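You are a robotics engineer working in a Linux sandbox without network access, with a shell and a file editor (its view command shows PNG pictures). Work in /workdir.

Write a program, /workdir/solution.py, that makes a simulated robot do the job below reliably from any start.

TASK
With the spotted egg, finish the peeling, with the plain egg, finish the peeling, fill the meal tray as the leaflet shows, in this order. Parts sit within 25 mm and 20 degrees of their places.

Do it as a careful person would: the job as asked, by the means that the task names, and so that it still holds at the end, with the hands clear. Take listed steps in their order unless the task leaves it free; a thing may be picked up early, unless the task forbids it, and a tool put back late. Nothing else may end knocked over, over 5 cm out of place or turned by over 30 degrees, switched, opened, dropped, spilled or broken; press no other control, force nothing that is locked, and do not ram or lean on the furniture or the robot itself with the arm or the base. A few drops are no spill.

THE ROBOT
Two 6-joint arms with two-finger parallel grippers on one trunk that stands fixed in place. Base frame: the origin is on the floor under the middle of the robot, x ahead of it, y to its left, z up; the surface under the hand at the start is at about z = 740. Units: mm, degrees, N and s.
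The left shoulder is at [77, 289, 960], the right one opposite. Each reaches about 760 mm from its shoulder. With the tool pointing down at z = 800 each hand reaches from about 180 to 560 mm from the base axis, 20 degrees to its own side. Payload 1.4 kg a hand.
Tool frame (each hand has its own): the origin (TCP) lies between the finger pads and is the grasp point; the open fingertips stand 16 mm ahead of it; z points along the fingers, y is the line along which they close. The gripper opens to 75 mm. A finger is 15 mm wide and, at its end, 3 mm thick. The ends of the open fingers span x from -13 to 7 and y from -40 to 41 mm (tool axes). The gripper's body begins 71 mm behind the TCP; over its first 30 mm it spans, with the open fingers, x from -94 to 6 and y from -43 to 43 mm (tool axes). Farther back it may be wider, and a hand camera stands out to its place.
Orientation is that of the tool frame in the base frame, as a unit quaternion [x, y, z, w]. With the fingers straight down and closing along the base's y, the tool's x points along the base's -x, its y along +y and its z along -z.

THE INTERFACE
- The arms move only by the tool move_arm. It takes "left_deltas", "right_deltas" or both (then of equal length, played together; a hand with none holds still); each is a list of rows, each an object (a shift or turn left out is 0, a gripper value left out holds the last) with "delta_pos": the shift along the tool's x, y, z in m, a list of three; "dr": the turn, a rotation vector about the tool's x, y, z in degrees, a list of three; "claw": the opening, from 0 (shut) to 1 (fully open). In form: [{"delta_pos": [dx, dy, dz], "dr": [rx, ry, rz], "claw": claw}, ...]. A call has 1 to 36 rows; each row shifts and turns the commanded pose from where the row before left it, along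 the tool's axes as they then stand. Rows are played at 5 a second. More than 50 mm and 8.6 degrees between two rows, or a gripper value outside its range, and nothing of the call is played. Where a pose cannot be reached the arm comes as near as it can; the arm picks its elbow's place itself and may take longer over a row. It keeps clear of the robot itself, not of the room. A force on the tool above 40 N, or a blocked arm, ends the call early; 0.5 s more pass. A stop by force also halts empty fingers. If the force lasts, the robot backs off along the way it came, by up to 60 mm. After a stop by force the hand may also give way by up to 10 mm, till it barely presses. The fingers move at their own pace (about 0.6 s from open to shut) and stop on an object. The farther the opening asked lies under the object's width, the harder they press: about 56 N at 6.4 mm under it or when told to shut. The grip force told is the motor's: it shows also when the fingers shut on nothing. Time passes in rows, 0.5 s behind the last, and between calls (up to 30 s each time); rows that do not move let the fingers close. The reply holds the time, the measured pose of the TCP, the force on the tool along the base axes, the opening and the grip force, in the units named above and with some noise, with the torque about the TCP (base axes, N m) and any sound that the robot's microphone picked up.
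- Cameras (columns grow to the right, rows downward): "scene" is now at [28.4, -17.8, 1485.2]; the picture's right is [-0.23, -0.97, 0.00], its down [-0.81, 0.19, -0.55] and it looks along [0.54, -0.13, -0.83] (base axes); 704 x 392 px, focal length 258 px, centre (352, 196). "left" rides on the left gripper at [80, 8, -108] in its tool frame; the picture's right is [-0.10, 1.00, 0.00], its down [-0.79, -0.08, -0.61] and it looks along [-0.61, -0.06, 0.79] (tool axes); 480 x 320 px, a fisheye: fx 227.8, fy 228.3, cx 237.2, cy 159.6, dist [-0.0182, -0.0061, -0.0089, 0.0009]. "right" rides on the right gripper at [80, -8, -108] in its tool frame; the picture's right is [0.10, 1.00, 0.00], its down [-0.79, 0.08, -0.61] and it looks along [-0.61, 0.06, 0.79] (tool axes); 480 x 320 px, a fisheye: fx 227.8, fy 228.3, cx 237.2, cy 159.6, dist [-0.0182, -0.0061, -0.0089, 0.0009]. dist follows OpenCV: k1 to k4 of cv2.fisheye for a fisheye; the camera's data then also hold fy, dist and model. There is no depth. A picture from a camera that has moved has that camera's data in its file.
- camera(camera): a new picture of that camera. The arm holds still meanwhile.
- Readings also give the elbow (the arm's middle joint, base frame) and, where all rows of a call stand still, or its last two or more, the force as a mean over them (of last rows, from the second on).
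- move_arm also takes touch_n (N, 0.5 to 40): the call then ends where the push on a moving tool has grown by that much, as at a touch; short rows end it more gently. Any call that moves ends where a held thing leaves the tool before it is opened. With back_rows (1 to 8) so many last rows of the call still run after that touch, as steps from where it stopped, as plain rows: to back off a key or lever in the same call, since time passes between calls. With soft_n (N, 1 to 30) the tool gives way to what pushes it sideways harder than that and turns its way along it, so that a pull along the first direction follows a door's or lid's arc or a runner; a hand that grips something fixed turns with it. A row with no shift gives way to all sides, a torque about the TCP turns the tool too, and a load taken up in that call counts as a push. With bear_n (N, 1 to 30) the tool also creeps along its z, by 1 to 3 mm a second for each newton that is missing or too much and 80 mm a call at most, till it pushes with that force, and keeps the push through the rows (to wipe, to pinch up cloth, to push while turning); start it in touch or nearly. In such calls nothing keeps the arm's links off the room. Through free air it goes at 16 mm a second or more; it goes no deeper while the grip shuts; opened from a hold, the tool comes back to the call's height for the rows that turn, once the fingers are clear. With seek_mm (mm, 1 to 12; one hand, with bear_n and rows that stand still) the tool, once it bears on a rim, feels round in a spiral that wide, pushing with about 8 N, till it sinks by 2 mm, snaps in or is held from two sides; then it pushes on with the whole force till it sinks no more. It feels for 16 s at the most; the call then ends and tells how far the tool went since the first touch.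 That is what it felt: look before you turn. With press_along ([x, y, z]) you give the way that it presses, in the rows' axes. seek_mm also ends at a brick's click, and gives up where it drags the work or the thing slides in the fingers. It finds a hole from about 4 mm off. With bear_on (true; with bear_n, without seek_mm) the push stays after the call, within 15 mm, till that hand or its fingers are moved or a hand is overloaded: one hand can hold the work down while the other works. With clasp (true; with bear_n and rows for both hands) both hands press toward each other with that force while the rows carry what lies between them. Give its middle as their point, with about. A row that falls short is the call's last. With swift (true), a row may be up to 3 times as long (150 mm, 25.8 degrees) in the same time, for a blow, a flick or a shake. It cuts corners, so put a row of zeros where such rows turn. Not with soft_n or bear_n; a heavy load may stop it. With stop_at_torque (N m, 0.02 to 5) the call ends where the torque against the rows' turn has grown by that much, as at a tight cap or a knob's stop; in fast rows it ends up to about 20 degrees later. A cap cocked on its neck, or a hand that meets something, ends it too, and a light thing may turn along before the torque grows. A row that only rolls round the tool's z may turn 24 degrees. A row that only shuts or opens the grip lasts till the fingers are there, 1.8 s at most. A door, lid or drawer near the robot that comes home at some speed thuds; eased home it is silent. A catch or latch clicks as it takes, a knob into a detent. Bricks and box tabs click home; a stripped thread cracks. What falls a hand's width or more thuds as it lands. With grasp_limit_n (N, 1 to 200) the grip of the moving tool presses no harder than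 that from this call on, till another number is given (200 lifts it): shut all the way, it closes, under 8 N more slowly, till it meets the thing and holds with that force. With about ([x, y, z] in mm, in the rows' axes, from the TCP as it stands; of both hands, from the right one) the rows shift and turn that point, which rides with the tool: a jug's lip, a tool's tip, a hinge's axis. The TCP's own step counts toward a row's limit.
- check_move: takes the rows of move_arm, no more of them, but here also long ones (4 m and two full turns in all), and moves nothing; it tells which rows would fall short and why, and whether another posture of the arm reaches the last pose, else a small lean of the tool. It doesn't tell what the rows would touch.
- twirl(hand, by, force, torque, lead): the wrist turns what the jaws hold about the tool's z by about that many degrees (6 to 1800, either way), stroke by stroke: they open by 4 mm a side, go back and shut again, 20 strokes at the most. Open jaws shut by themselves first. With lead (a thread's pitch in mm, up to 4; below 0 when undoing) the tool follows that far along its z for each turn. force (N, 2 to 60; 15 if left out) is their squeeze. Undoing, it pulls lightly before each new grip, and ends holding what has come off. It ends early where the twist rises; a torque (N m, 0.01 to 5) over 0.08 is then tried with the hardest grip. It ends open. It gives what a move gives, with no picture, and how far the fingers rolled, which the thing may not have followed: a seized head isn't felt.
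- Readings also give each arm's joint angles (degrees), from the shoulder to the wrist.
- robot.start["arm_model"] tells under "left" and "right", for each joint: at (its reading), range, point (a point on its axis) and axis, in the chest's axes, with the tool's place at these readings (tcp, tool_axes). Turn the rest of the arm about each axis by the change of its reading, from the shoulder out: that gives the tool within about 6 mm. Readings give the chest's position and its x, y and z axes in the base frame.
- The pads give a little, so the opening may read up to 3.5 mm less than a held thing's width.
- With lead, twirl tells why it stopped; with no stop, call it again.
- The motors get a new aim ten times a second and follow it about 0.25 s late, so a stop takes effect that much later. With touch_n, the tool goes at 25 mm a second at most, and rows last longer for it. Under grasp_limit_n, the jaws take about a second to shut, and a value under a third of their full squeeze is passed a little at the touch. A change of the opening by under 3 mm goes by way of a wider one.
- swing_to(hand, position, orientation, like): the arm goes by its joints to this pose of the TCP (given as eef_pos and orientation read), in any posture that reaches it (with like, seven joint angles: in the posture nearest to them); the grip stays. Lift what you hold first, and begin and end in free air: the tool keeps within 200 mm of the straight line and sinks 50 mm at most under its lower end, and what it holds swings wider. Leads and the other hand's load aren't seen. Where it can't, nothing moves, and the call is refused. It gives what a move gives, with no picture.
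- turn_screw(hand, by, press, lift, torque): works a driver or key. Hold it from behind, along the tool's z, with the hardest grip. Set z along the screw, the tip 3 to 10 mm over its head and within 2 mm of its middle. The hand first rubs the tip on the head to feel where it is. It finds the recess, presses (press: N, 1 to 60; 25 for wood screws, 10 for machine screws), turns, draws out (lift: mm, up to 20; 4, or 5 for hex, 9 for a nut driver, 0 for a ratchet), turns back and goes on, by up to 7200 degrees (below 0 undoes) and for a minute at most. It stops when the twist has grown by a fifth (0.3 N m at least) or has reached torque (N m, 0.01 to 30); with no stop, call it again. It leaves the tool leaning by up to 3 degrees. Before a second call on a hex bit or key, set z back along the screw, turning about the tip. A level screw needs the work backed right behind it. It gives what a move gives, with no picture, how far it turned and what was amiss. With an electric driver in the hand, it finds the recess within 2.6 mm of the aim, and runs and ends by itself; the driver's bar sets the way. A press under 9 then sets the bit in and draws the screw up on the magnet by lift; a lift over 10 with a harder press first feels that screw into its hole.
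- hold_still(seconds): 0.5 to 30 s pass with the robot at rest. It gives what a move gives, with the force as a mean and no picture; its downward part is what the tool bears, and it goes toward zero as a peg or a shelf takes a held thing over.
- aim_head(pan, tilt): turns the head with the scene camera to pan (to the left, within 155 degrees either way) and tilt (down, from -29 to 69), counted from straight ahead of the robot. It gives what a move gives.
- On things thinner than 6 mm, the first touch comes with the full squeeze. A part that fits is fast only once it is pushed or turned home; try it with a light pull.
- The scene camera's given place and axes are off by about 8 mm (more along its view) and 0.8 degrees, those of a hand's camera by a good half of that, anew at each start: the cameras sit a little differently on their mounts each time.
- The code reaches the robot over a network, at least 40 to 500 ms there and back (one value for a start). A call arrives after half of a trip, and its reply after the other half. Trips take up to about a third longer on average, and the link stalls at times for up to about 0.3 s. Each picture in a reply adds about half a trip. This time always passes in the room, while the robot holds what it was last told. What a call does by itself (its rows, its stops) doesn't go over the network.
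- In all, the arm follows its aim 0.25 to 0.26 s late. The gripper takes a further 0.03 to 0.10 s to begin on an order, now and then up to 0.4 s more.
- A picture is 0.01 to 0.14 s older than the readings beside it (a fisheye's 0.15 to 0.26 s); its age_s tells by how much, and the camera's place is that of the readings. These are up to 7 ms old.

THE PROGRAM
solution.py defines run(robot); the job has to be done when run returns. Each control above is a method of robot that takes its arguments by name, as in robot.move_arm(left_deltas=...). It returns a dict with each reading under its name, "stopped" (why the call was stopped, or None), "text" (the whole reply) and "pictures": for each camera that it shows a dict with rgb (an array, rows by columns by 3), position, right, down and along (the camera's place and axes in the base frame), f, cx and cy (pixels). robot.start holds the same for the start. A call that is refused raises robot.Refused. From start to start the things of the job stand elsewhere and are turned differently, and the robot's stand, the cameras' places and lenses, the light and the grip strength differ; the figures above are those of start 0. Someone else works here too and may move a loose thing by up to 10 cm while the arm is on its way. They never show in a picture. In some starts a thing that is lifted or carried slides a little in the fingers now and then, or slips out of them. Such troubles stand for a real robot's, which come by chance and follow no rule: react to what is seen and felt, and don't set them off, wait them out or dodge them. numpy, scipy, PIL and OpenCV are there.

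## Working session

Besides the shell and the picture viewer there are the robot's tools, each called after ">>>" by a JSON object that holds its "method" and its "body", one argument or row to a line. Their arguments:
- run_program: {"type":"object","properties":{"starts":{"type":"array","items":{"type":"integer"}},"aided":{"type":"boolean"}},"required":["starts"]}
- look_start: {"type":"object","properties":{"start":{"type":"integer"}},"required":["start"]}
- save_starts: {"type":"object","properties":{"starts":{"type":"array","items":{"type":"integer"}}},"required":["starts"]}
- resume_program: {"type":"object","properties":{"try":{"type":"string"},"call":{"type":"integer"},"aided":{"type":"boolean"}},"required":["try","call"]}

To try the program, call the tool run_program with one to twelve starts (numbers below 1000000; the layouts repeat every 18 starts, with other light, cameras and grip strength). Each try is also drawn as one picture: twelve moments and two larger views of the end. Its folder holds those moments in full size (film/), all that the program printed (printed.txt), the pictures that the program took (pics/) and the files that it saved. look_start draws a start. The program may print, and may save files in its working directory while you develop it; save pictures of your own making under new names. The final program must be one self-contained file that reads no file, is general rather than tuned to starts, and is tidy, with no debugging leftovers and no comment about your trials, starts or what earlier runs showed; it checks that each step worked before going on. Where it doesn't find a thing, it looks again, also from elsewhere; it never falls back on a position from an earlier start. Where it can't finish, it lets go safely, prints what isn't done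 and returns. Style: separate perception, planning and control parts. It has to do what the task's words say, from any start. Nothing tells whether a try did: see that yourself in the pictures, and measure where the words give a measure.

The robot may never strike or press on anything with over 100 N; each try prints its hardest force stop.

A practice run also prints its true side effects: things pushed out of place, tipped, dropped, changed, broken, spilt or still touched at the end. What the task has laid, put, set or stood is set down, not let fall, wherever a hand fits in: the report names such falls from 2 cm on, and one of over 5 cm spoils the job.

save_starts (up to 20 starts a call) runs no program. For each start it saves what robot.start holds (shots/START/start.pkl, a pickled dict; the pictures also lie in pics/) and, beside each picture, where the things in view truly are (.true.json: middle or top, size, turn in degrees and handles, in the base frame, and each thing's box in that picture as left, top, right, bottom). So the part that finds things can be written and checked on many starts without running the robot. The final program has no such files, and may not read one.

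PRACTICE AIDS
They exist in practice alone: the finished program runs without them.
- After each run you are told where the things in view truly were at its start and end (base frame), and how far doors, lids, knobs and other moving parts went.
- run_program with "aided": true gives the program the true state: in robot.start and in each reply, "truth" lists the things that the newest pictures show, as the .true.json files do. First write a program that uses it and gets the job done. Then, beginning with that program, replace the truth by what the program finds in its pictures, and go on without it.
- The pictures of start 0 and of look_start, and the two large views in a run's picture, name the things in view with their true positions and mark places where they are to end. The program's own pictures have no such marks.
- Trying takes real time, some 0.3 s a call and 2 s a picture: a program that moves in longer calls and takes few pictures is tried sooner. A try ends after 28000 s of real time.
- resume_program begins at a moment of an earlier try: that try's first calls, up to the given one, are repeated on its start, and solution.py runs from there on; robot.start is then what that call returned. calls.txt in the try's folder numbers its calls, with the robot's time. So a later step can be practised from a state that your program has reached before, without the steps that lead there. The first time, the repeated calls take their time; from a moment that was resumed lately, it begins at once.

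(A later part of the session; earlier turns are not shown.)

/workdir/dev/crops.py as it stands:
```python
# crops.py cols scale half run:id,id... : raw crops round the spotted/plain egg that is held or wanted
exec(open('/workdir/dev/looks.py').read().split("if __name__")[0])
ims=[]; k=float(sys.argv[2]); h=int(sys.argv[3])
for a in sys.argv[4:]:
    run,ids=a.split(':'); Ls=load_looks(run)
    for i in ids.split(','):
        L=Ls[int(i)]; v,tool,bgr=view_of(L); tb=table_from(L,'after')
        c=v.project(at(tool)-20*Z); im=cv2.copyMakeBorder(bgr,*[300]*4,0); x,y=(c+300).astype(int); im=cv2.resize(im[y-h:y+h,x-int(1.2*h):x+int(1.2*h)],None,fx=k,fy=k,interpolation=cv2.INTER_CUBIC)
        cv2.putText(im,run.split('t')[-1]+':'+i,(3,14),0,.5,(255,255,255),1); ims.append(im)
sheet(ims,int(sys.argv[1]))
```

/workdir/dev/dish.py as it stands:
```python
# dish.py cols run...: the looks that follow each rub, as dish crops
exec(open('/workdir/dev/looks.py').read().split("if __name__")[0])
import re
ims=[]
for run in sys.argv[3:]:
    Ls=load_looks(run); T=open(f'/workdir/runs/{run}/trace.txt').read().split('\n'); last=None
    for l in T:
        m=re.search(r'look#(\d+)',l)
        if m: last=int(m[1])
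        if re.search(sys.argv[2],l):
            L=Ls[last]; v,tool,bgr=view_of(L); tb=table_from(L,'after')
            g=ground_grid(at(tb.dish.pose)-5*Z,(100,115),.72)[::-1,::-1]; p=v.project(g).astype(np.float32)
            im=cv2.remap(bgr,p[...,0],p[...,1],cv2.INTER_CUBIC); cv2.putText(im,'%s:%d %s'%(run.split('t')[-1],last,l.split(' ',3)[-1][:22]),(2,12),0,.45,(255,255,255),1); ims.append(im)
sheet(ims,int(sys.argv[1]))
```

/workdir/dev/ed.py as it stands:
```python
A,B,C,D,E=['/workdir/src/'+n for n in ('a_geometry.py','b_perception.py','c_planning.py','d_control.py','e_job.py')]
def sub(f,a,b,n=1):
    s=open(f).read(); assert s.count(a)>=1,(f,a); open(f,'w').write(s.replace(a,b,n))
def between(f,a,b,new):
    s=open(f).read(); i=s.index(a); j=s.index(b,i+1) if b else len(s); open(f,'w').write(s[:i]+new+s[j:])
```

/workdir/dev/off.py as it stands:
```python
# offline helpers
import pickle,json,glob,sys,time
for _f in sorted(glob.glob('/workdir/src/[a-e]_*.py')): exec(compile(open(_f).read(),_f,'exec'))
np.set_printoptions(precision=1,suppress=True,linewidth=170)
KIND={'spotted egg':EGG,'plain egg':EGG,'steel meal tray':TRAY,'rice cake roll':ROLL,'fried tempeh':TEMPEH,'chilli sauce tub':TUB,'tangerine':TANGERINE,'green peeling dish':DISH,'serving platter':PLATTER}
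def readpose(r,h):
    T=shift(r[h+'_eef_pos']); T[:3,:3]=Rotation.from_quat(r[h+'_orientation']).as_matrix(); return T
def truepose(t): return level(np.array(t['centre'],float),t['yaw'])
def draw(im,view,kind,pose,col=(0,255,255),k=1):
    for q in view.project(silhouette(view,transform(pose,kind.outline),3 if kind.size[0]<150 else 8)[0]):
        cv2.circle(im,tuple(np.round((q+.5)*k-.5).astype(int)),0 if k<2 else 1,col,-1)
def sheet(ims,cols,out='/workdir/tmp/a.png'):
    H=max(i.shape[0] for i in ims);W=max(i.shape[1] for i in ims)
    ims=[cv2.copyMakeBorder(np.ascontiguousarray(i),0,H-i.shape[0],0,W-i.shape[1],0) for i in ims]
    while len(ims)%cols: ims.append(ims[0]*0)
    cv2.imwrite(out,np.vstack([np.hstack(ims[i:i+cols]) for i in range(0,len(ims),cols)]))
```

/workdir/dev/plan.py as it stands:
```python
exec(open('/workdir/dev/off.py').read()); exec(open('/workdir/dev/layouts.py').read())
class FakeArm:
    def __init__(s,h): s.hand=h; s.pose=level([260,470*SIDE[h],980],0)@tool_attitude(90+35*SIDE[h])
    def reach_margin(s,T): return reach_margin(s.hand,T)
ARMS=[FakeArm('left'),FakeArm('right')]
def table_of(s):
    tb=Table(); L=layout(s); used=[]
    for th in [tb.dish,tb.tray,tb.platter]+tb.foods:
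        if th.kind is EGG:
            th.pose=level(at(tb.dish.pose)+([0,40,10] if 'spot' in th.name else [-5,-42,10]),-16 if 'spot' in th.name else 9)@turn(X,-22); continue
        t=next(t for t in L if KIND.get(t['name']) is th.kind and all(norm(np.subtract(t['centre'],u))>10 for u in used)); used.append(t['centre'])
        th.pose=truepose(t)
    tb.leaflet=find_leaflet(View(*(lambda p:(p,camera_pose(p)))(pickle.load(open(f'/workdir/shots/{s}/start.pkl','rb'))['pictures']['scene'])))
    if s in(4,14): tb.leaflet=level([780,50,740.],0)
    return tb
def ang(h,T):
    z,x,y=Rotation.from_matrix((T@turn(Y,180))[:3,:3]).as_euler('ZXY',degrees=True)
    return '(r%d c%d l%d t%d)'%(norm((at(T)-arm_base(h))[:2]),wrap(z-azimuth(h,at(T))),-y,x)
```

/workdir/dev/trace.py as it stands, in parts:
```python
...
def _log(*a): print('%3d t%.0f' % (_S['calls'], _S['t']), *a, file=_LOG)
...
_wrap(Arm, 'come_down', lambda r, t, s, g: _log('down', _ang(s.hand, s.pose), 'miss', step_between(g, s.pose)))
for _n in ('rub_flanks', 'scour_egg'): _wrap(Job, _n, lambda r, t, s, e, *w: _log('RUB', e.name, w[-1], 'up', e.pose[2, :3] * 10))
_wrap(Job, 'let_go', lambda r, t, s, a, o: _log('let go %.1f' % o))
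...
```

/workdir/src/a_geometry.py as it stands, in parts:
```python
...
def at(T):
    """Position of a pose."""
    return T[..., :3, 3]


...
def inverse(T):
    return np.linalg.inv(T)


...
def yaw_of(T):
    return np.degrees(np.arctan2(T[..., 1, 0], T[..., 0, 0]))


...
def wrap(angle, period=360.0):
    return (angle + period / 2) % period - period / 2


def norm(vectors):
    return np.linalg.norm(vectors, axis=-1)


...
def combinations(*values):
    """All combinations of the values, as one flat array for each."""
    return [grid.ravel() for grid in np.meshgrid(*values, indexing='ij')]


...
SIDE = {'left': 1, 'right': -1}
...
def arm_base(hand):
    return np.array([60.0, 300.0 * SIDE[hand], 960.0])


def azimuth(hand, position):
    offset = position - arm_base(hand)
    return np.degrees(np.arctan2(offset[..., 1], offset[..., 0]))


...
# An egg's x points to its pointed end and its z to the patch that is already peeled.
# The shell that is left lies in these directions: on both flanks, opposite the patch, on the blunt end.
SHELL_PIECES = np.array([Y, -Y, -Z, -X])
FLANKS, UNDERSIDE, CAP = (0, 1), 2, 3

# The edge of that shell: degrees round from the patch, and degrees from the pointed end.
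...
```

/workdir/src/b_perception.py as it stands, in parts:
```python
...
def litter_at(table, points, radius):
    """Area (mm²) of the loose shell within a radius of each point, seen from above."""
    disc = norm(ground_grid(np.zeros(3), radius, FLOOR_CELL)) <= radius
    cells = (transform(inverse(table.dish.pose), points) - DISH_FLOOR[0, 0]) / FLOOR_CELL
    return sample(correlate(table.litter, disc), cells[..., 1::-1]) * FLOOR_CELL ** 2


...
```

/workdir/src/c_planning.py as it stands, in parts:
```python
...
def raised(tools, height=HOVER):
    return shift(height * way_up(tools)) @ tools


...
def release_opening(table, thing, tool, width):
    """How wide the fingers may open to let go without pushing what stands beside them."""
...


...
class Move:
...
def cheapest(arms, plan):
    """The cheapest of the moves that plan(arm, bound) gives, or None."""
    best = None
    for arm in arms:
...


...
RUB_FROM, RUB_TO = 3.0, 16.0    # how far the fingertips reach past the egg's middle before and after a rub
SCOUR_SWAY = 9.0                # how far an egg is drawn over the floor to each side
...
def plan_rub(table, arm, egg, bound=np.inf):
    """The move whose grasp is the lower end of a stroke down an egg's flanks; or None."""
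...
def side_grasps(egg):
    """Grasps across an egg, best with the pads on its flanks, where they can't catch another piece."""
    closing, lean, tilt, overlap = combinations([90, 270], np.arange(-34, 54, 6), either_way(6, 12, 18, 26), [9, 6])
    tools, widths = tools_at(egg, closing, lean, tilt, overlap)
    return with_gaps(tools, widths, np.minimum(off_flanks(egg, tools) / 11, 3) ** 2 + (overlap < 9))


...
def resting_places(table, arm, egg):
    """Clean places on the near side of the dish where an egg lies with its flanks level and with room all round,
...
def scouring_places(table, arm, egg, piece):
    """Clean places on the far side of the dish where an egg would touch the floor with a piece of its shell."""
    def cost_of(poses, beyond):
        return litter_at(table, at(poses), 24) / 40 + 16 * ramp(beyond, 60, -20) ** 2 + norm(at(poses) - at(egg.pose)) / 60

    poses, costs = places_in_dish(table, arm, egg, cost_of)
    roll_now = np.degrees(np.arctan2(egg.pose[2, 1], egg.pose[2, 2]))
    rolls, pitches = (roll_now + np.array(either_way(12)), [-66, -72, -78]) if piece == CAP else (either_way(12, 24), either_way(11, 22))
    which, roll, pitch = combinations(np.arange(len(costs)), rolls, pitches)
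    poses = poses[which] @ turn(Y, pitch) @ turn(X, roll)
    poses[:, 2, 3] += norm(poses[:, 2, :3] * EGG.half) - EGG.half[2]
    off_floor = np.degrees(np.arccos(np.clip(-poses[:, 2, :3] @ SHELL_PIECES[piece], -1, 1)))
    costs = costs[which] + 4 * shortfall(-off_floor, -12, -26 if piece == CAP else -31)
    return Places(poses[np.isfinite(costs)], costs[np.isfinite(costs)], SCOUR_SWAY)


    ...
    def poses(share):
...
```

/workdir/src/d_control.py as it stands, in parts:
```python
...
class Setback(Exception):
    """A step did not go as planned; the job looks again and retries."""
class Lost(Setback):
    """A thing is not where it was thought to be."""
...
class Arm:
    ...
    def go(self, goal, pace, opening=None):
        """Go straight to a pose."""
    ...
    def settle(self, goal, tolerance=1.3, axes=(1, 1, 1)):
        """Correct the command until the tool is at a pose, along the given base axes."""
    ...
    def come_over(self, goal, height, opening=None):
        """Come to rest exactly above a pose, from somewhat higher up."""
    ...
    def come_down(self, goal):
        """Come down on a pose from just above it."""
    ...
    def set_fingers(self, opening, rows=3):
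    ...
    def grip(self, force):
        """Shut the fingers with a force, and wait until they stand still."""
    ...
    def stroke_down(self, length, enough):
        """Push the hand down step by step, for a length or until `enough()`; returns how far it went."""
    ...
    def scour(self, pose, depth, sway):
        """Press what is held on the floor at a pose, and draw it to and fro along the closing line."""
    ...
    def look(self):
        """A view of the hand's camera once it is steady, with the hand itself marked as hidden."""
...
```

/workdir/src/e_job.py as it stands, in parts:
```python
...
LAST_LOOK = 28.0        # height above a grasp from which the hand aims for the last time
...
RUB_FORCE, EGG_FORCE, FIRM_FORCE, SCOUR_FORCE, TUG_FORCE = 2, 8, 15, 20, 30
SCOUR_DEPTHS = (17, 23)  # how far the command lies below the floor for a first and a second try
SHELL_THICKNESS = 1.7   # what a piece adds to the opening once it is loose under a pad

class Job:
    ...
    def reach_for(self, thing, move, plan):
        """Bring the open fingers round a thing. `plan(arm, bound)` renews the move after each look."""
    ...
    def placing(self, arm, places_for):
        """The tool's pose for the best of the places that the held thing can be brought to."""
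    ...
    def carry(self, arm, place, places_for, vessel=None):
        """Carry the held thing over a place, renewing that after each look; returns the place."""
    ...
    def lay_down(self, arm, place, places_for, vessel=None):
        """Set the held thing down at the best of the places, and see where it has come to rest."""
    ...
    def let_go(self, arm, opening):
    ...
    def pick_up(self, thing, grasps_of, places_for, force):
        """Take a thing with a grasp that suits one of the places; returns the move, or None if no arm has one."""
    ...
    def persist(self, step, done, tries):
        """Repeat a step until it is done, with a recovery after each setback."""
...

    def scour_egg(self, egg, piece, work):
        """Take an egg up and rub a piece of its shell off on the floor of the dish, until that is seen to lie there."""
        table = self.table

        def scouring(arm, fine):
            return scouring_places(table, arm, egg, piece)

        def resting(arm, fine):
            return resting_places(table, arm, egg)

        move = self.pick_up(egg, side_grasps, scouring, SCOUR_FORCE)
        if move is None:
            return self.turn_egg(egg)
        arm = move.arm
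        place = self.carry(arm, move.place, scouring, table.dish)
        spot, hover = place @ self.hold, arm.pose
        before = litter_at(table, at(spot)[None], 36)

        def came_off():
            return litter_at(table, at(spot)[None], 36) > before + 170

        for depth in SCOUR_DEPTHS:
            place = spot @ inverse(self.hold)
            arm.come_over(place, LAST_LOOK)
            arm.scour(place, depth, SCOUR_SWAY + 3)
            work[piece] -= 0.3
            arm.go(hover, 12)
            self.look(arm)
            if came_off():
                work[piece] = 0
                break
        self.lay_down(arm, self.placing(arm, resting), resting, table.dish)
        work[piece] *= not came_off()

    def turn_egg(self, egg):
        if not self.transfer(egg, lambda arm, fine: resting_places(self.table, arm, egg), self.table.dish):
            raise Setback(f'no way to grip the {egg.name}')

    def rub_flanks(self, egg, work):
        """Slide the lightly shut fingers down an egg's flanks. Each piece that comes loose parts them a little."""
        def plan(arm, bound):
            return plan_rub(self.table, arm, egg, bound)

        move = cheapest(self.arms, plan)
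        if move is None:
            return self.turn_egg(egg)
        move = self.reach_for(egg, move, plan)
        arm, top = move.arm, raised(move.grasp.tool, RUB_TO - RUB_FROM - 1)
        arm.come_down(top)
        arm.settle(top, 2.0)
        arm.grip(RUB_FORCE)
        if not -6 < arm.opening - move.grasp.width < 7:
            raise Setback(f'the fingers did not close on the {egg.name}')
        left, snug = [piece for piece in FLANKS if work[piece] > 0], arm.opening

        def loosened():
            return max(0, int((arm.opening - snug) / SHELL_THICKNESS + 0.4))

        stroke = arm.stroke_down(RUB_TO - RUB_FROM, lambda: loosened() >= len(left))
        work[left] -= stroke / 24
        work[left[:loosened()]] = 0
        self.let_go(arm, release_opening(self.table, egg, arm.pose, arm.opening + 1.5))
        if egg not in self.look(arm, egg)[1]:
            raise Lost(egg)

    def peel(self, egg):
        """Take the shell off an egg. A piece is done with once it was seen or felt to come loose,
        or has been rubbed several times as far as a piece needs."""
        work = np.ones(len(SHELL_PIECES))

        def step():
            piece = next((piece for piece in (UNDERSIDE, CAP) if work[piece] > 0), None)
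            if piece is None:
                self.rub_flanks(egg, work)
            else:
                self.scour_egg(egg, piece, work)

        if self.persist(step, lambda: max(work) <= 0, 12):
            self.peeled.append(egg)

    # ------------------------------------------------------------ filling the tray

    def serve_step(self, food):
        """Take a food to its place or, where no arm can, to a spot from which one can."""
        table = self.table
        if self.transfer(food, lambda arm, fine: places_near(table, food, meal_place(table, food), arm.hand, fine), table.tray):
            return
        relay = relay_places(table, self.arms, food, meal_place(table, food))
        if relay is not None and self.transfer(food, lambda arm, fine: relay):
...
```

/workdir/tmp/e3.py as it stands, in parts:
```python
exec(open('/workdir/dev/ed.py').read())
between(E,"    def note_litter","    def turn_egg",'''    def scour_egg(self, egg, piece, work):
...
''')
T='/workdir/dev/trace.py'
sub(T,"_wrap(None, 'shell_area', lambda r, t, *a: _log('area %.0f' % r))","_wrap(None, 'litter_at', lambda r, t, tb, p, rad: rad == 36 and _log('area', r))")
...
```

>>> {"method": "run_program", "body": {
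  "starts": [0,1,5,6],
  "aided": true
}}

```text
start 0: the program ran to its end; ended at 509 s after 362 calls; force stops 0; side effects: none; picture: runs/020_start0/film.png
truly, at the start (base frame, mm): spotted egg middle [540.0, 220.0, 765.0], turned -16.0 degrees; plain egg middle [535.0, 138.0, 765.0], turned 9.0 degrees; steel meal tray middle [449.0, -105.0, 753.0], turned 2.0 degrees; rice cake roll middle [680.0, -426.0, 762.0], turned -93.0 degrees; rice cake roll middle [612.0, -422.0, 762.0], turned -93.0 degrees; fried tempeh middle [542.0, -378.0, 753.0], turned -88.0 degrees; chilli sauce tub middle [338.0, -320.0, 754.0], turned 16.0 degrees; tangerine middle [468.0, -394.0, 767.0], turned -93.0 degrees; green peeling dish middle [540.0, 180.0, 755.0], turned -90.0 degrees; serving platter middle [575.0, -420.0, 747.0], turned -93.0 degrees
truly, at the end (base frame, mm): spotted egg middle [545.0, 220.0, 766.0], turned -112.0 degrees; plain egg middle [532.0, 136.0, 765.0], turned -128.0 degrees; steel meal tray middle [449.0, -105.0, 753.0], turned 2.0 degrees; rice cake roll middle [680.0, -426.0, 762.0], turned -93.0 degrees; rice cake roll middle [612.0, -422.0, 762.0], turned -93.0 degrees; fried tempeh middle [542.0, -378.0, 753.0], turned -88.0 degrees; chilli sauce tub middle [338.0, -320.0, 754.0], turned 16.0 degrees; tangerine middle [468.0, -394.0, 767.0], turned -93.0 degrees; green peeling dish middle [560.0, 182.0, 755.0], turned -95.0 degrees; leaflet middle [803.0, 14.0, 873.0], turned -82.0 degrees; serving platter middle [575.0, -420.0, 747.0], turned -93.0 degrees

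start 1: the program ran to its end; ended at 453 s after 257 calls; force stops 0; side effects: none; picture: runs/020_start1/film.png
truly, at the start (base frame, mm): spotted egg middle [540.0, 270.0, 765.0], turned -16.0 degrees; plain egg middle [535.0, 188.0, 765.0], turned 9.0 degrees; steel meal tray middle [435.0, -86.0, 753.0], turned -4.0 degrees; rice cake roll middle [569.0, -483.0, 758.0], turned 22.0 degrees; rice cake roll middle [672.0, -114.0, 758.0], turned 29.0 degrees; fried tempeh middle [586.0, -329.0, 753.0], turned -96.0 degrees; chilli sauce tub middle [525.0, -377.0, 758.0], turned -90.0 degrees; tangerine middle [457.0, -305.0, 767.0], turned -90.0 degrees; green peeling dish middle [540.0, 230.0, 755.0], turned -90.0 degrees; serving platter middle [565.0, -325.0, 747.0], turned -90.0 degrees
truly, at the end (base frame, mm): spotted egg middle [511.0, 266.0, 765.0], turned 82.0 degrees; plain egg middle [513.0, 183.0, 766.0], turned -95.0 degrees; steel meal tray middle [435.0, -86.0, 753.0], turned -4.0 degrees; rice cake roll middle [569.0, -483.0, 758.0], turned 22.0 degrees; rice cake roll middle [672.0, -114.0, 758.0], turned 29.0 degrees; fried tempeh middle [586.0, -329.0, 753.0], turned -96.0 degrees; chilli sauce tub middle [525.0, -377.0, 758.0], turned -90.0 degrees; tangerine middle [457.0, -305.0, 767.0], turned -90.0 degrees; green peeling dish middle [543.0, 230.0, 755.0], turned -91.0 degrees; serving platter middle [565.0, -325.0, 747.0], turned -90.0 degrees

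start 5: the program ran to its end; ended at 392 s after 286 calls; force stops 0; side effects: none; picture: runs/020_start5/film.png
truly, at the start (base frame, mm): spotted egg middle [540.0, 320.0, 765.0], turned -16.0 degrees; plain egg middle [535.0, 238.0, 765.0], turned 9.0 degrees; steel meal tray middle [398.0, 7.0, 753.0], turned -82.0 degrees; rice cake roll middle [670.0, -275.0, 762.0], turned -90.0 degrees; rice cake roll middle [602.0, -275.0, 762.0], turned -90.0 degrees; fried tempeh middle [377.0, -289.0, 749.0], turned -62.0 degrees; chilli sauce tub middle [512.0, -445.0, 754.0], turned 12.0 degrees; tangerine middle [457.0, -255.0, 767.0], turned -90.0 degrees; green peeling dish middle [540.0, 280.0, 755.0], turned -90.0 degrees; serving platter middle [565.0, -275.0, 747.0], turned -90.0 degrees
truly, at the end (base frame, mm): spotted egg middle [518.0, 314.0, 765.0], turned -109.0 degrees; plain egg middle [516.0, 232.0, 765.0], turned 89.0 degrees; steel meal tray middle [398.0, 7.0, 753.0], turned -82.0 degrees; rice cake roll middle [670.0, -275.0, 762.0], turned -90.0 degrees; rice cake roll middle [602.0, -275.0, 762.0], turned -90.0 degrees; fried tempeh middle [377.0, -289.0, 749.0], turned -62.0 degrees; chilli sauce tub middle [512.0, -445.0, 754.0], turned 12.0 degrees; tangerine middle [457.0, -255.0, 767.0], turned -90.0 degrees; green peeling dish middle [542.0, 280.0, 755.0], turned -90.0 degrees; serving platter middle [565.0, -275.0, 747.0], turned -90.0 degrees

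start 6: the program ran to its end; ended at 434 s after 258 calls; force stops 0; side effects: none; picture: runs/020_start6/film.png
truly, at the start (base frame, mm): spotted egg middle [540.0, 370.0, 765.0], turned -16.0 degrees; plain egg middle [535.0, 288.0, 765.0], turned 9.0 degrees; steel meal tray middle [546.0, 57.0, 753.0], turned 16.0 degrees; rice cake roll middle [697.0, -243.0, 762.0], turned 86.0 degrees; rice cake roll middle [323.0, -267.0, 758.0], turned 111.0 degrees; fried tempeh middle [541.0, -186.0, 753.0], turned -86.0 degrees; chilli sauce tub middle [585.0, -303.0, 758.0], turned 37.0 degrees; tangerine middle [467.0, -204.0, 767.0], turned -91.0 degrees; green peeling dish middle [540.0, 330.0, 755.0], turned -90.0 degrees; serving platter middle [575.0, -227.0, 747.0], turned -91.0 degrees
truly, at the end (base frame, mm): spotted egg middle [499.0, 362.0, 765.0], turned 86.0 degrees; plain egg middle [495.0, 283.0, 766.0], turned 93.0 degrees; steel meal tray middle [546.0, 57.0, 753.0], turned 16.0 degrees; rice cake roll middle [697.0, -243.0, 762.0], turned 86.0 degrees; rice cake roll middle [323.0, -267.0, 758.0], turned 111.0 degrees; fried tempeh middle [541.0, -186.0, 753.0], turned -86.0 degrees; chilli sauce tub middle [585.0, -303.0, 758.0], turned 37.0 degrees; tangerine middle [467.0, -204.0, 767.0], turned -91.0 degrees; green peeling dish middle [534.0, 328.0, 755.0], turned -91.0 degrees
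```

```bash
cd /workdir && python dev/dish.py 4 PEELED 020_start0 020_start1 020_start5 020_start6; for s in 0 1 5 6; do echo == $s; grep "scoured\|RUB\|pressed\|SETBACK\|grip 2 " runs/020_start$s/trace.txt | cut -d' ' -f2- | sed 's/^ *[0-9]* *t[0-9]* //; s/l\[[^]]*\]//; s/(4[0-9]\.[0-9]) / /g' | cut -c1-130; done
```

```text
== 0
scoured (r521 c-8 l12 t-2) 0/2/0 5/3/0 -3/-1/1 5/-1/-0 -0/-2/0 3/-2/0 1/-3/4(43.4)
RUB spotted egg [1. 1. 0. 1.] up [ 0.2  0.4 10. ]
scoured (r527 c101 l-36 t-2) 3/1/0 4/0/2 -6/1/-0 2/1/2 -6/2/-0 -5/2/2 -0/-0/1(42.9)
scoured (r529 c102 l-43 t-3) 3/1/6 4/0/8 -6/1/5 2/1/8 -6/2/5 -5/2/8 -3/-1/8(42.9)
RUB spotted egg [1.  1.  0.  0.4] up [-0.4  0.3 10. ]
scoured (r541 c101 l-36 t-2) 3/0/-2 5/1/-0 -6/0/-2 4/0/-0 -6/1/-2 -6/0/-1 -2/-3/-2(43.2)
scoured (r541 c101 l-36 t-3) 3/0/-3 4/0/-0 -5/2/-2 4/2/-0 -5/2/-3 -4/2/-0 -1/1/3(43.2)
RUB spotted egg [ 1.   1.   0.  -0.2] up [-0.7 -6.3  7.7]
RUB spotted egg [ 1.   1.   0.  -0.2] up [-0.6  0.4 10. ]
grip 2 (r473 c-101 l2 t0) opening 43.0 force 5.7
pressed 13.4 (r475 c-101 l1 t1) opening 43.1
RUB spotted egg [ 0.4  0.4  0.  -0.2] up [ 0.   0.2 10. ]
grip 2 (r470 c78 l-2 t0) opening 44.3 force 4.8
pressed 16.3 (r465 c78 l-2 t0) opening 42.7
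RUB spotted egg [-0.2 -0.2  0.  -0.2] up [ 0.1 -8.6  5.1]
scoured (r547 c21 l15 t-3) 2/2/2 5/1/2 -5/-3/2 0/-4/3 -5/-3/2 -2/-4/3 -2/-5/5(43.6)
RUB plain egg [1. 1. 0. 1.] up [-0.1 -3.4  9.4]
scoured (r557 c-75 l52 t2) 1/-4/2 12/-5/2 -2/-6/2 11/-5/2 -3/-6/2 -1/-6/2 1/-6/5(42.9)
RUB plain egg [1. 1. 0. 0.] up [-0.3 -3.5  9.4]
grip 2 (r499 c69 l1 t0) opening 43.4 force 4.0
pressed 16.4 (r498 c69 l1 t0) opening 43.9
RUB plain egg [0.3 0.3 0.  0. ] up [ 0.5 -3.4  9.4]
grip 2 (r498 c70 l-2 t0) opening 42.7 force 6.0
pressed 13.1 (r498 c70 l-2 t-2) opening 43.3
RUB plain egg [-0.2 -0.2  0.   0. ] up [ 0.3 -3.1  9.5]
== 1
scoured (r519 c-9 l22 t-3) 2/-0/-0 5/-1/-0 -7/-6/-0 4/-6/-1 -3/-8/-1 -0/-7/-1 -2/0/2(43.6)
scoured (r516 c-10 l22 t-3) -1/5/-1 3/4/-1 -3/2/-1 2/2/-1 -3/1/-1 0/1/-1 -1/2/3(43.6)
RUB spotted egg [1. 1. 0. 1.] up [-0.6  0.  10. ]
scoured (r522 c-51 l52 t4) 2/-6/2 12/-9/2 1/-8/3 11/-10/3 -2/-7/3 1/-7/3 2/-6/5(43.0)
RUB spotted egg [1. 1. 0. 0.] up [-0.3 -3.3  9.5]
grip 2 (r456 c90 l-1 t0) opening 43.6 force 2.4
pressed 17.2 (r454 c90 l-2 t0) opening 46.2
RUB spotted egg [0.  0.3 0.  0. ] up [-0.3 -2.9  9.6]
grip 2 (r450 c-94 l-2 t0) opening 43.9 force 5.8
pressed 16.0 (r448 c-94 l-2 t0) opening 43.7
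RUB spotted egg [ 0.  -0.4  0.   0. ] up [ 0.8 -6.3  7.7]
scoured (r524 c22 l16 t-5) -0/-1/-1 4/-3/-1 -8/-3/-1 -3/-5/-1 -8/-4/-1 -5/-5/-1 -3/1/2(43.7)
RUB plain egg [1. 1. 0. 1.] up [-0.2  0.4 10. ]
scoured (r506 c-74 l48 t4) 4/-2/1 12/-5/1 3/-4/1 13/-4/2 1/-5/1 2/-5/1 2/-2/4(43.4)
RUB plain egg [1. 1. 0. 0.] up [ 0.1  0.6 10. ]
grip 2 (r465 c-86 l-2 t0) opening 43.2 force 2.6
pressed 17.5 (r466 c-86 l-2 t0) opening 46.2
RUB plain egg [0. 0. 0. 0.] up [ 0.1 -0.1 10. ]
== 5
scoured (r523 c-16 l17 t-4) -1/1/-1 7/-1/-0 -1/-3/-0 4/-2/-1 -4/-4/-0 -0/-3/-1 -1/-3/7(43.6)
scoured (r520 c-16 l15 t-4) 0/4/-3 4/5/-3 -1/3/-2 5/3/-3 -1/1/-2 2/3/-3 -1/1/1(43.5)
RUB spotted egg [1. 1. 0. 1.] up [-0.2  0.5 10. ]
scoured (r519 c112 l-31 t-5) 2/-1/-6 7/1/-5 -7/2/-5 7/2/-5 -8/2/-5 -5/2/-4 2/0/-4(43.2)
RUB spotted egg [1. 1. 0. 0.] up [-0.6 -0.1 10. ]
grip 2 (r460 c76 l1 t0) opening 43.1 force 4.8
pressed 13.0 (r460 c75 l2 t-1) opening 43.3
RUB spotted egg [0.5 0.5 0.  0. ] up [-0.3  0.5 10. ]
grip 2 (r456 c-107 l-5 t0) opening 43.2 force 6.0
pressed 13.3 (r457 c-107 l-7 t0) opening 43.4
RUB spotted egg [-0.1 -0.1  0.   0. ] up [-0.2  0.2 10. ]
scoured (r517 c17 l16 t-5) 1/-0/-1 5/-2/-1 -8/-4/-1 -2/-5/0 -8/-4/-1 -5/-5/-0 -2/-1/2(43.3)
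RUB plain egg [1. 1. 0. 1.] up [-0.1 -3.4  9.4]
scoured (r528 c75 l55 t2) 0/-3/1 2/-5/1 -10/-5/1 2/-5/2 -9/-6/1 -8/-7/1 -2/-4/3(43.5)
RUB plain egg [1. 1. 0. 0.] up [-0.1 -3.2  9.5]
grip 2 (r459 c107 l-6 t0) opening 43.5 force 2.6
pressed 15.4 (r461 c108 l-7 t-1) opening 44.2
RUB plain egg [0.4 0.4 0.  0. ] up [ 0.1 -3.2  9.5]
grip 2 (r461 c100 l-5 t0) opening 43.8 force 5.6
pressed 14.3 (r463 c100 l-6 t-1) opening 43.3
RUB plain egg [-0.2 -0.2  0.   0. ] up [ 0.1 -3.4  9.4]
== 6
scoured (r511 c-22 l15 t-2) -2/3/-4 4/0/-4 -4/-4/-4 4/-3/-4 -4/-5/-3 -1/-4/-4 -1/-1/0(43.2)
RUB spotted egg [1. 1. 0. 1.] up [ 0.   0.6 10. ]
scoured (r529 c58 l47 t0) -4/-2/2 -3/-3/2 -13/-6/2 -3/-6/2 -11/-7/2 -9/-9/2 -4/-4/3(42.8)
RUB spotted egg [1. 1. 0. 0.] up [ 0.1  0.5 10. ]
grip 2 (r454 c80 l-2 t0) opening 43.8 force 3.4
pressed 15.3 (r453 c80 l-2 t0) opening 43.0
RUB spotted egg [0.4 0.4 0.  0. ] up [ 0.3  0.1 10. ]
grip 2 (r449 c-102 l-6 t0) opening 43.5 force 2.7
pressed 13.4 (r447 c-102 l-7 t0) opening 42.8
RUB spotted egg [-0.2 -0.2  0.   0. ] up [ 0.3  0.6 10. ]
scoured (r495 c13 l12 t-4) 1/2/-2 4/1/-2 -8/-2/-2 -1/-3/-2 -8/-2/-2 -4/-3/-2 -3/-0/4(43.6)
RUB plain egg [1. 1. 0. 1.] up [-0.1 -3.4  9.4]
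scoured (r496 c54 l53 t-4) -4/-5/1 -1/-6/1 -13/-7/1 -0/-6/1 -13/-8/2 -10/-8/2 -4/-5/3(43.2)
scoured (r496 c54 l52 t-3) -8/-6/1 -5/-8/1 -14/-10/1 -3/-8/1 -14/-10/1 -12/-10/1 -4/-4/3(43.2)
RUB plain egg [1. 1. 0. 0.] up [-0.1 -3.2  9.5]
grip 2 (r441 c92 l-5 t0) opening 43.0 force 5.8
pressed 16.1 (r437 c92 l-7 t0) opening 46.7
RUB plain egg [0. 0. 0. 0.] up [ 0.1 -3.5  9.4]
```

View /workdir/tmp/a.png

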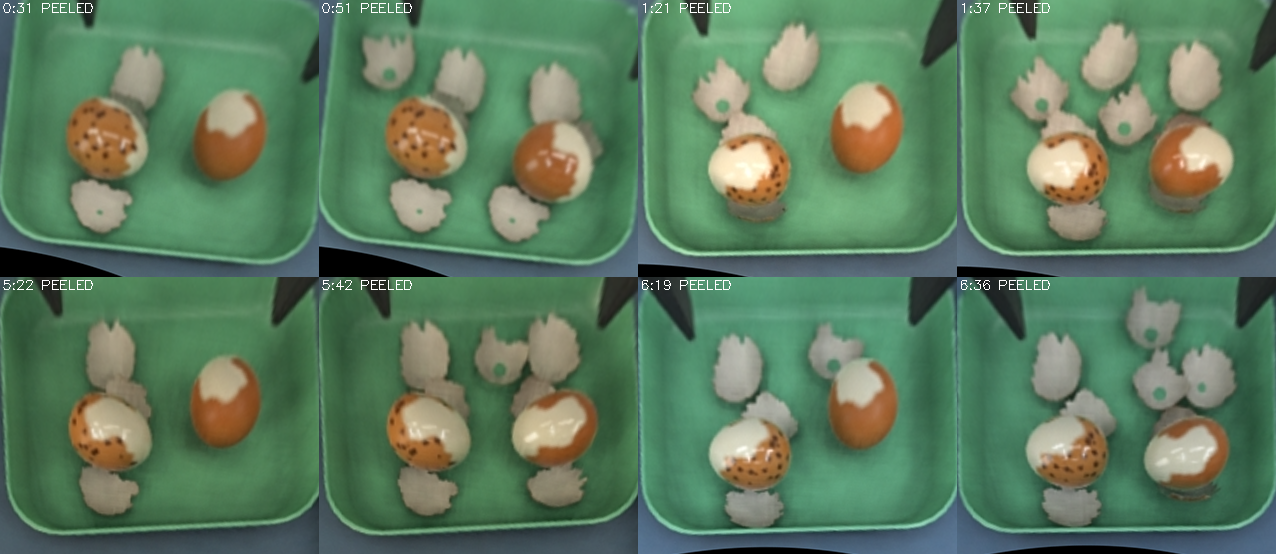

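```bash
cd /workdir && sed -n 17,48p runs/020_start5/trace.txt | cut -c1-175 | sed 's/bias \[[^]]*\]//; s/dish([^)]*)//'; python dev/crops.py 5 1.15 110 020_start5:8,9,10,11,12,13,14 020_start0:9,10,11,12,13 020_start6:9,10,12
```

```text
 55 t76 look#7 l[498, 316, 812](r438 c-96 l16 t7)   held spot(-2,4,-2;1)~14 [-0.1 -0.8  0.5  0.2 -0.4 -2. ] cpu0.3
 59 t82 down l[506, 324, 768](r446 c-97 l16 t8) miss [-0.2 -0.7  0.6 -0.2  0.   0. ]
 62 t86 let go 59.0
 64 t87 look#8 l[497, 326, 828](r437 c-98 l15 t8)   spot(-2,7,0;-1)~19 plai(4,9,0;6)~-24 cpu0.9
 64 t87 area [1568.]
 64 t87 RUB spotted egg [1. 1. 0. 1.] up [-0.2  0.5 10. ]
 64 t87 plan cpu1.2 13.7 l[503, 317, 769](r443 c82 l38 t-5) -> l[580, 362, 777](r524 c95 l-36 t-5) gap9
 68 t98 look#9 l[497, 319, 827](r437 c82 l38 t-2)   spot(3,2,0;0)~15 cpu1.2
 71 t102 look#10 l[515, 313, 827](r454 c84 l37 t5)   spot(1,2,0;0)~16 cpu0.9
 74 t107 look#11 l[511, 312, 799](r451 c84 l37 t5)   spot(3,4,0;-1)~16 plai(6,2,0;-3)~-22 cpu1.4
 76 t111 down l[510, 312, 770](r450 c84 l37 t6) miss [ 1.6 -1.5  0.4 -0.3  0.2 -0. ]
 81 t116 grip 20 l[508, 316, 769](r447 c84 l38 t6) opening 43.2 force 16.2
 85 t124 look#12 l[583, 287, 815](r523 c112 l-30 t-4)   plai(3,5,0;9)~-22 held spot(1,4,-5;-5)~8 same cpu0.5
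 85 t124 area [388.]
 94 t138 scoured l[579, 289, 771](r519 c112 l-31 t-5) 2/-1/-6(43.2) 7/1/-5(43.2) -7/2/-5(43.2) 7/2/-5(43.2) -8/2/-5(43.2) -5/2/-4(43.2) 2/0/-4(43.2)
 97 t140 look#13 l[580, 289, 806](r520 c112 l-32 t-5)   plai(3,2,0;4)~-23 held spot(1,1,-4;-9)~10 same cpu0.5
 97 t140 area [563.1]
100 t147 look#14 l[522, 309, 816](r461 c75 l35 t8)   plai(6,1,0;1)~-23 held spot(2,1,-3;-0)~14 same cpu0.5
103 t152 down l[521, 311, 767](r461 c75 l36 t5) miss [-1.1  0.6 -0.3  0.1 -0.1 -0.1]
106 t156 let go 58.7
108 t157 look#15 l[526, 310, 826](r466 c75 l36 t6)   spot(2,0,0;1)~16 plai(5,1,0;1)~-23 cpu1.2
108 t157 area [546.7]
108 t157 RUB spotted egg [1. 1. 0. 0.] up [-0.6 -0.1 10. ]
108 t157 plan cpu0.2 1.4 l[521, 310, 766](r461 c74 l2 t0) -> l[521, 310, 766](r461 c74 l2 t0) gap9
111 t162 look#16 l[521, 310, 821](r461 c75 l1 t-1)   spot(1,3,0;3)~19 plai(6,5,0;3)~-23 cpu0.7
115 t166 look#17 l[522, 314, 797](r462 c76 l1 t0)   spot(2,3,0;3)~20 plai(7,5,0;3)~-23 cpu0.6
116 t168 down l[522, 313, 778](r461 c76 l1 t0) miss [ 0.4 -0.3  0.4 -0.3 -0.1 -0.1]
118 t172 grip 2 l[520, 313, 775](r460 c76 l1 t0) opening 43.1 force 4.8
124 t179 pressed 13.0 l[521, 313, 763](r460 c75 l2 t-1) opening 43.3
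127 t183 let go 58.8
129 t184 look#18 l[517, 313, 819](r457 c75 l1 t0)   spot(2,3,0;5)~19 plai(7,4,0;3)~-23 cpu0.8
129 t184 RUB spotted egg [0.5 0.5 0.  0. ] up [-0.3  0.5 10. ]
```

View /workdir/tmp/a.png

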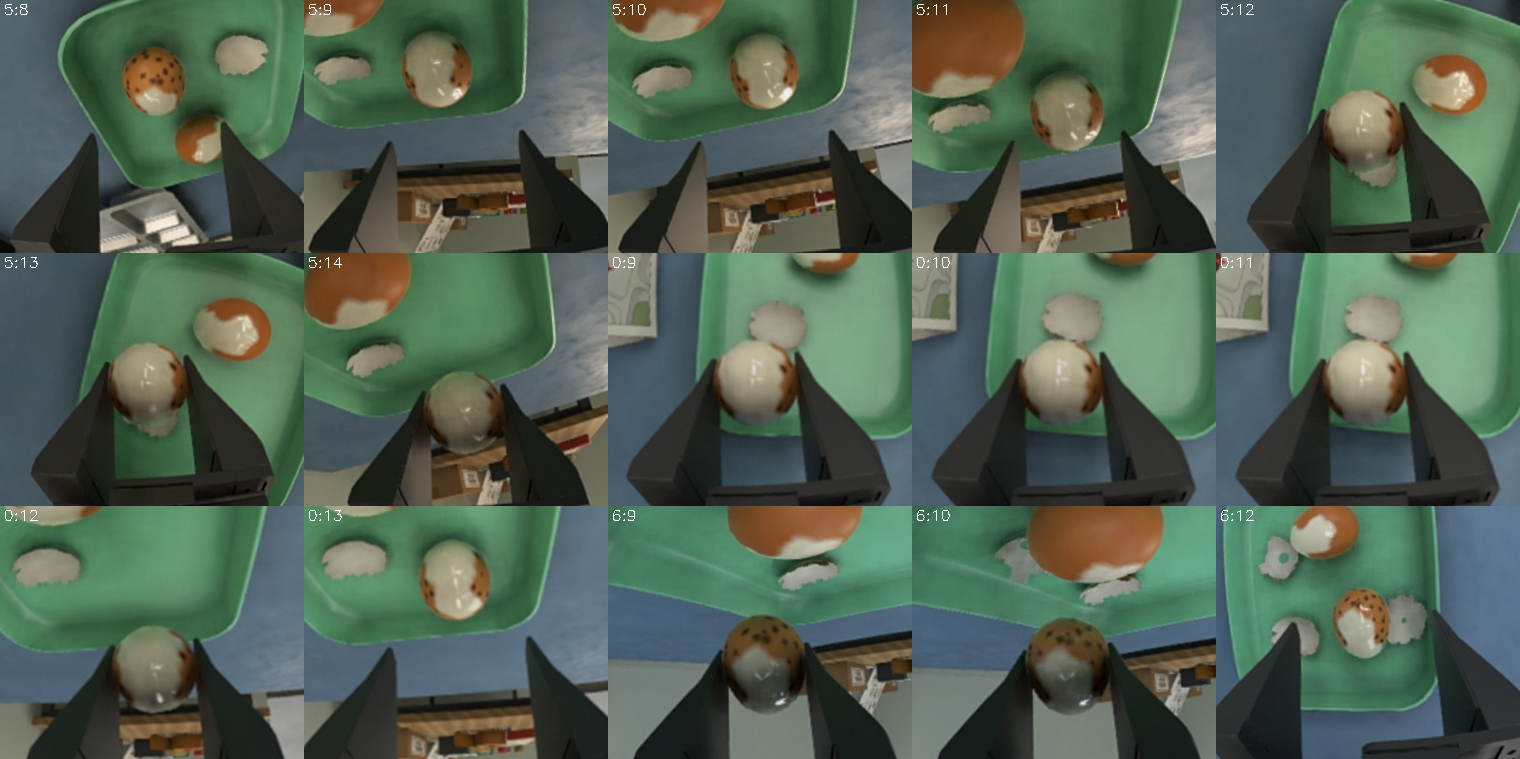

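```bash
cd /workdir && cat > tmp/e4.py <<'EOF'
exec(open('/workdir/dev/ed.py').read())
sub(A,"""# The shell that is left lies in these directions: on both flanks, opposite the patch, on the blunt end.
SHELL_PIECES = np.array([Y, -Y, -Z, -X])
FLANKS, UNDERSIDE, CAP = (0, 1), 2, 3
""","""# The shell that is left is in four pieces: opposite the patch, on the blunt end, and on both flanks.
UNDERSIDE, CAP, FLANKS = 'underside', 'blunt end', 'flanks'
""")
sub(C,"-poses[:, 2, :3] @ SHELL_PIECES[piece]","poses[:, 2, :3] @ (X if piece == CAP else Z)")
sub(C,'''    """Grasps across an egg, best with the pads on its flanks, where they can't catch another piece."""
    closing, lean, tilt, overlap = combinations([90, 270], np.arange''','''    """Grasps across an egg with the camera over its blunt end; best with the pads on its flanks,
    where they can't catch another piece."""
    closing, lean, tilt, overlap = combinations([90], np.arange''')
sub(C,"[-66, -72, -78]","[-68, -73, -78]")
between(E,"    def scour_egg","    def turn_egg",'''    def scour_egg(self, egg, piece, work):
        """Take an egg up and rub a piece of its shell off on the floor of the dish, until that is seen to lie there."""
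        table = self.table

        def scouring(arm, fine):
            return scouring_places(table, arm, egg, piece)

        def resting(arm, fine):
            return resting_places(table, arm, egg)

        move = self.pick_up(egg, side_grasps, scouring, SCOUR_FORCE)
        if move is None:
            return self.turn_egg(egg)
        arm = move.arm
        spot = self.carry(arm, move.place, scouring, table.dish) @ self.hold
        hover, before = arm.pose, litter_at(table, at(spot)[None], 36)

        def came_off():
            return litter_at(table, at(spot)[None], 36) > before + SHELL_AREA

        for depth in SCOUR_DEPTHS:
            place = spot @ inverse(self.hold)
            arm.come_over(place, LAST_LOOK)
            arm.scour(place, depth, SCOUR_SWAY + 5)
            work[piece] -= 0.3 if piece == UNDERSIDE else 0.2
            arm.go(hover, 12)
            self.look(arm)
            if came_off():
                work[piece] = 0
                break
        self.lay_down(arm, self.placing(arm, resting), resting, table.dish)
        if came_off():
            work[piece] = 0

''')
between(E,"    def rub_flanks","    # ------------------------------------------------------------ filling",'''    def rub_flanks(self, egg, work):
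        """Slide the lightly shut fingers down an egg's flanks, until both pieces are felt to come loose and part them."""
        def plan(arm, bound):
            return plan_rub(self.table, arm, egg, bound)

        move = cheapest(self.arms, plan)
        if move is None:
            return self.turn_egg(egg)
        move = self.reach_for(egg, move, plan)
        arm, top = move.arm, raised(move.grasp.tool, RUB_TO - RUB_FROM - 1)
        arm.come_down(top)
        for _ in range(3):
            arm.settle(top, 2.0)
            arm.grip(RUB_FORCE)
            if not -6 < arm.opening - move.grasp.width < 7:
                raise Setback(f'the fingers did not close on the {egg.name}')
            parted = arm.opening + 1.6 * SHELL_THICKNESS
            work[FLANKS] -= arm.stroke_down(RUB_TO - RUB_FROM, lambda: arm.opening > parted) / 25
            if arm.opening > parted:
                work[FLANKS] = 0
            if work[FLANKS] <= 0:
                break
            arm.set_fingers(arm.opening + 8)
            arm.go(top, 8)
        self.let_go(arm, release_opening(self.table, egg, arm.pose, arm.opening + 1.5))
        if egg not in self.look(arm, egg)[1]:
            raise Lost(egg)

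    def peel(self, egg):
        """Take the shell off an egg. A piece is done with once it was seen or felt to come loose,
        or has been rubbed several times as far as a piece needs."""
        work = dict.fromkeys((UNDERSIDE, CAP, FLANKS), 1.0)

        def step():
            piece = next(piece for piece in work if work[piece] > 0)
            if piece == FLANKS:
                self.rub_flanks(egg, work)
            else:
                self.scour_egg(egg, piece, work)

        if self.persist(step, lambda: max(work.values()) <= 0, 14):
            self.peeled.append(egg)

''')
sub(E,"SCOUR_DEPTHS = (17, 23)","SCOUR_DEPTHS = (19, 25)")
sub(E,"SHELL_THICKNESS = 1.7 ","SHELL_AREA = 450.0      # the least that shows of a loose piece, in mm²\nSHELL_THICKNESS = 1.7 ")
sub('/workdir/dev/trace.py',"_log('RUB', e.name, w[-1],","_log('RUB', e.name, np.array(list(w[-1].values())),")
EOF
python tmp/e4.py; python dev/peelplan.py 0 1 5 6 8 13 14 17| grep "layout\| 3 \|NONE"; cat dev/layouts.py; python - <<'EOF'
exec(open('/workdir/dev/plan.py').read())
for s in range(18):
    tb=table_of(s)
    print(s,'tray',np.round(at(tb.tray.pose)[:2]),round(yaw_of(tb.tray.pose)),'plat',np.round(at(tb.platter.pose)[:2]),round(yaw_of(tb.platter.pose)),*['%s(%d,%d;%d r%d a%d)'%(f.name[:3],*at(f.pose)[:2],yaw_of(f.pose),r,wrap(yaw_of(f.pose)-azimuth(h,at(f.pose)),180)) for f in tb.foods[2:] for r,h in [min((norm((at(f.pose)-arm_base(h))[:2]),h) for h in SIDE)] if r>590])
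EOF
```

```text
layout 0 [540. 180. 755.]
import json,glob,numpy as np
def layout(s):
    T={}
    for k in (s,)+tuple(x for x in range(100,120) if x%18==s):
        for f in glob.glob(f'/workdir/shots/{k}/pics/*.true.json'):
            d=json.load(open(f)); d=d if isinstance(d,list) else d.get('things',d)
            for t in d: T[(t['name'],tuple(t['centre']))]=t
    return list(T.values())
0 tray [ 449. -105.] 2 plat [ 575. -420.] -93 fir(680,-426;-92 r632 a-81)
1 tray [435. -86.] -4 plat [ 565. -325.] -90 sec(672,-114;29 r639 a12)
2 tray [553. -19.] 176 plat [ 565. -275.] -90 tub(749,-306;28 r689 a28)
3 tray [446.  -9.] -171 plat [ 569. -289.] -92 fir(674,-292;-92 r614 a87)
4 tray [570. -22.] 7 plat [ 565. -275.] -90 fir(670,-275;-89 r610 a87)
5 tray [398.   7.] -82 plat [ 565. -275.] -90 fir(670,-275;-89 r610 a87)
6 tray [546.  57.] 16 plat [ 575. -227.] -91 fir(697,-243;86 r639 a80)
7 tray [410. -65.] 175 plat [ 565. -325.] -90 fir(676,-34;-66 r670 a-89) tub(649,-165;160 r604 a-32)
8 tray [547.   1.] -19 plat [ 565. -275.] -90 fir(797,-292;115 r737 a-65)
9 tray [406.  12.] 179 plat [ 578. -235.] -85 sec(678,-281;38 r618 a36) tub(674,-45;69 r664 a46)
10 tray [427. -65.] -100 plat [ 511. -356.] -93 tem(640,-85;-62 r618 a-82)
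11 tray [540. -20.] 4 plat [ 577. -277.] -89 fir(682,-276;-89 r622 a88)
12 tray [574.  12.] 175 plat [ 579. -264.] -90 sec(653,-253;-79 r594 a-83)
13 tray [515.  12.] -90 plat [ 551. -274.] -96 fir(800,-307;138 r740 a-41) tub(702,35;-59 r694 a-36)
14 tray [483. -99.] -84 plat [ 565. -375.] -90 sec(807,-375;-160 r750 a25)
15 tray [528.   5.] -87 plat [ 573. -278.] -89 fir(688,-301;-82 r628 a-81)
16 tray [432. -98.] -155 plat [ 565. -375.] -90 fir(670,-375;-89 r614 a-82) tem(625,-506;179 r601 a19) tub(684,-177;-87 r636 a81)
17 tray [538. -50.] -94 plat [ 565. -325.] -90 sec(708,-41;82 r697 a60)Traceback (most recent call last):
  File "/workdir/dev/peelplan.py", line 17, in <module>
    print('  %s %d %.1f'%(egg.name[:4],piece,m.cost),ang('left',m.grasp.tool),'gap%.0f'%m.grasp.gap,ang('left',m.place),*sc,'| rest %.1f'%r.cost,ang('left',r.place),uv(tb,egg.pose),att(egg.pose),'cpu%.1f'%(time.process_time()-t))
          ~~~~~~~~~~~~~~^~~~~~~~~~~~~~~~~~~~~~~~~~~~
TypeError: %d format: a real number is required, not str
```

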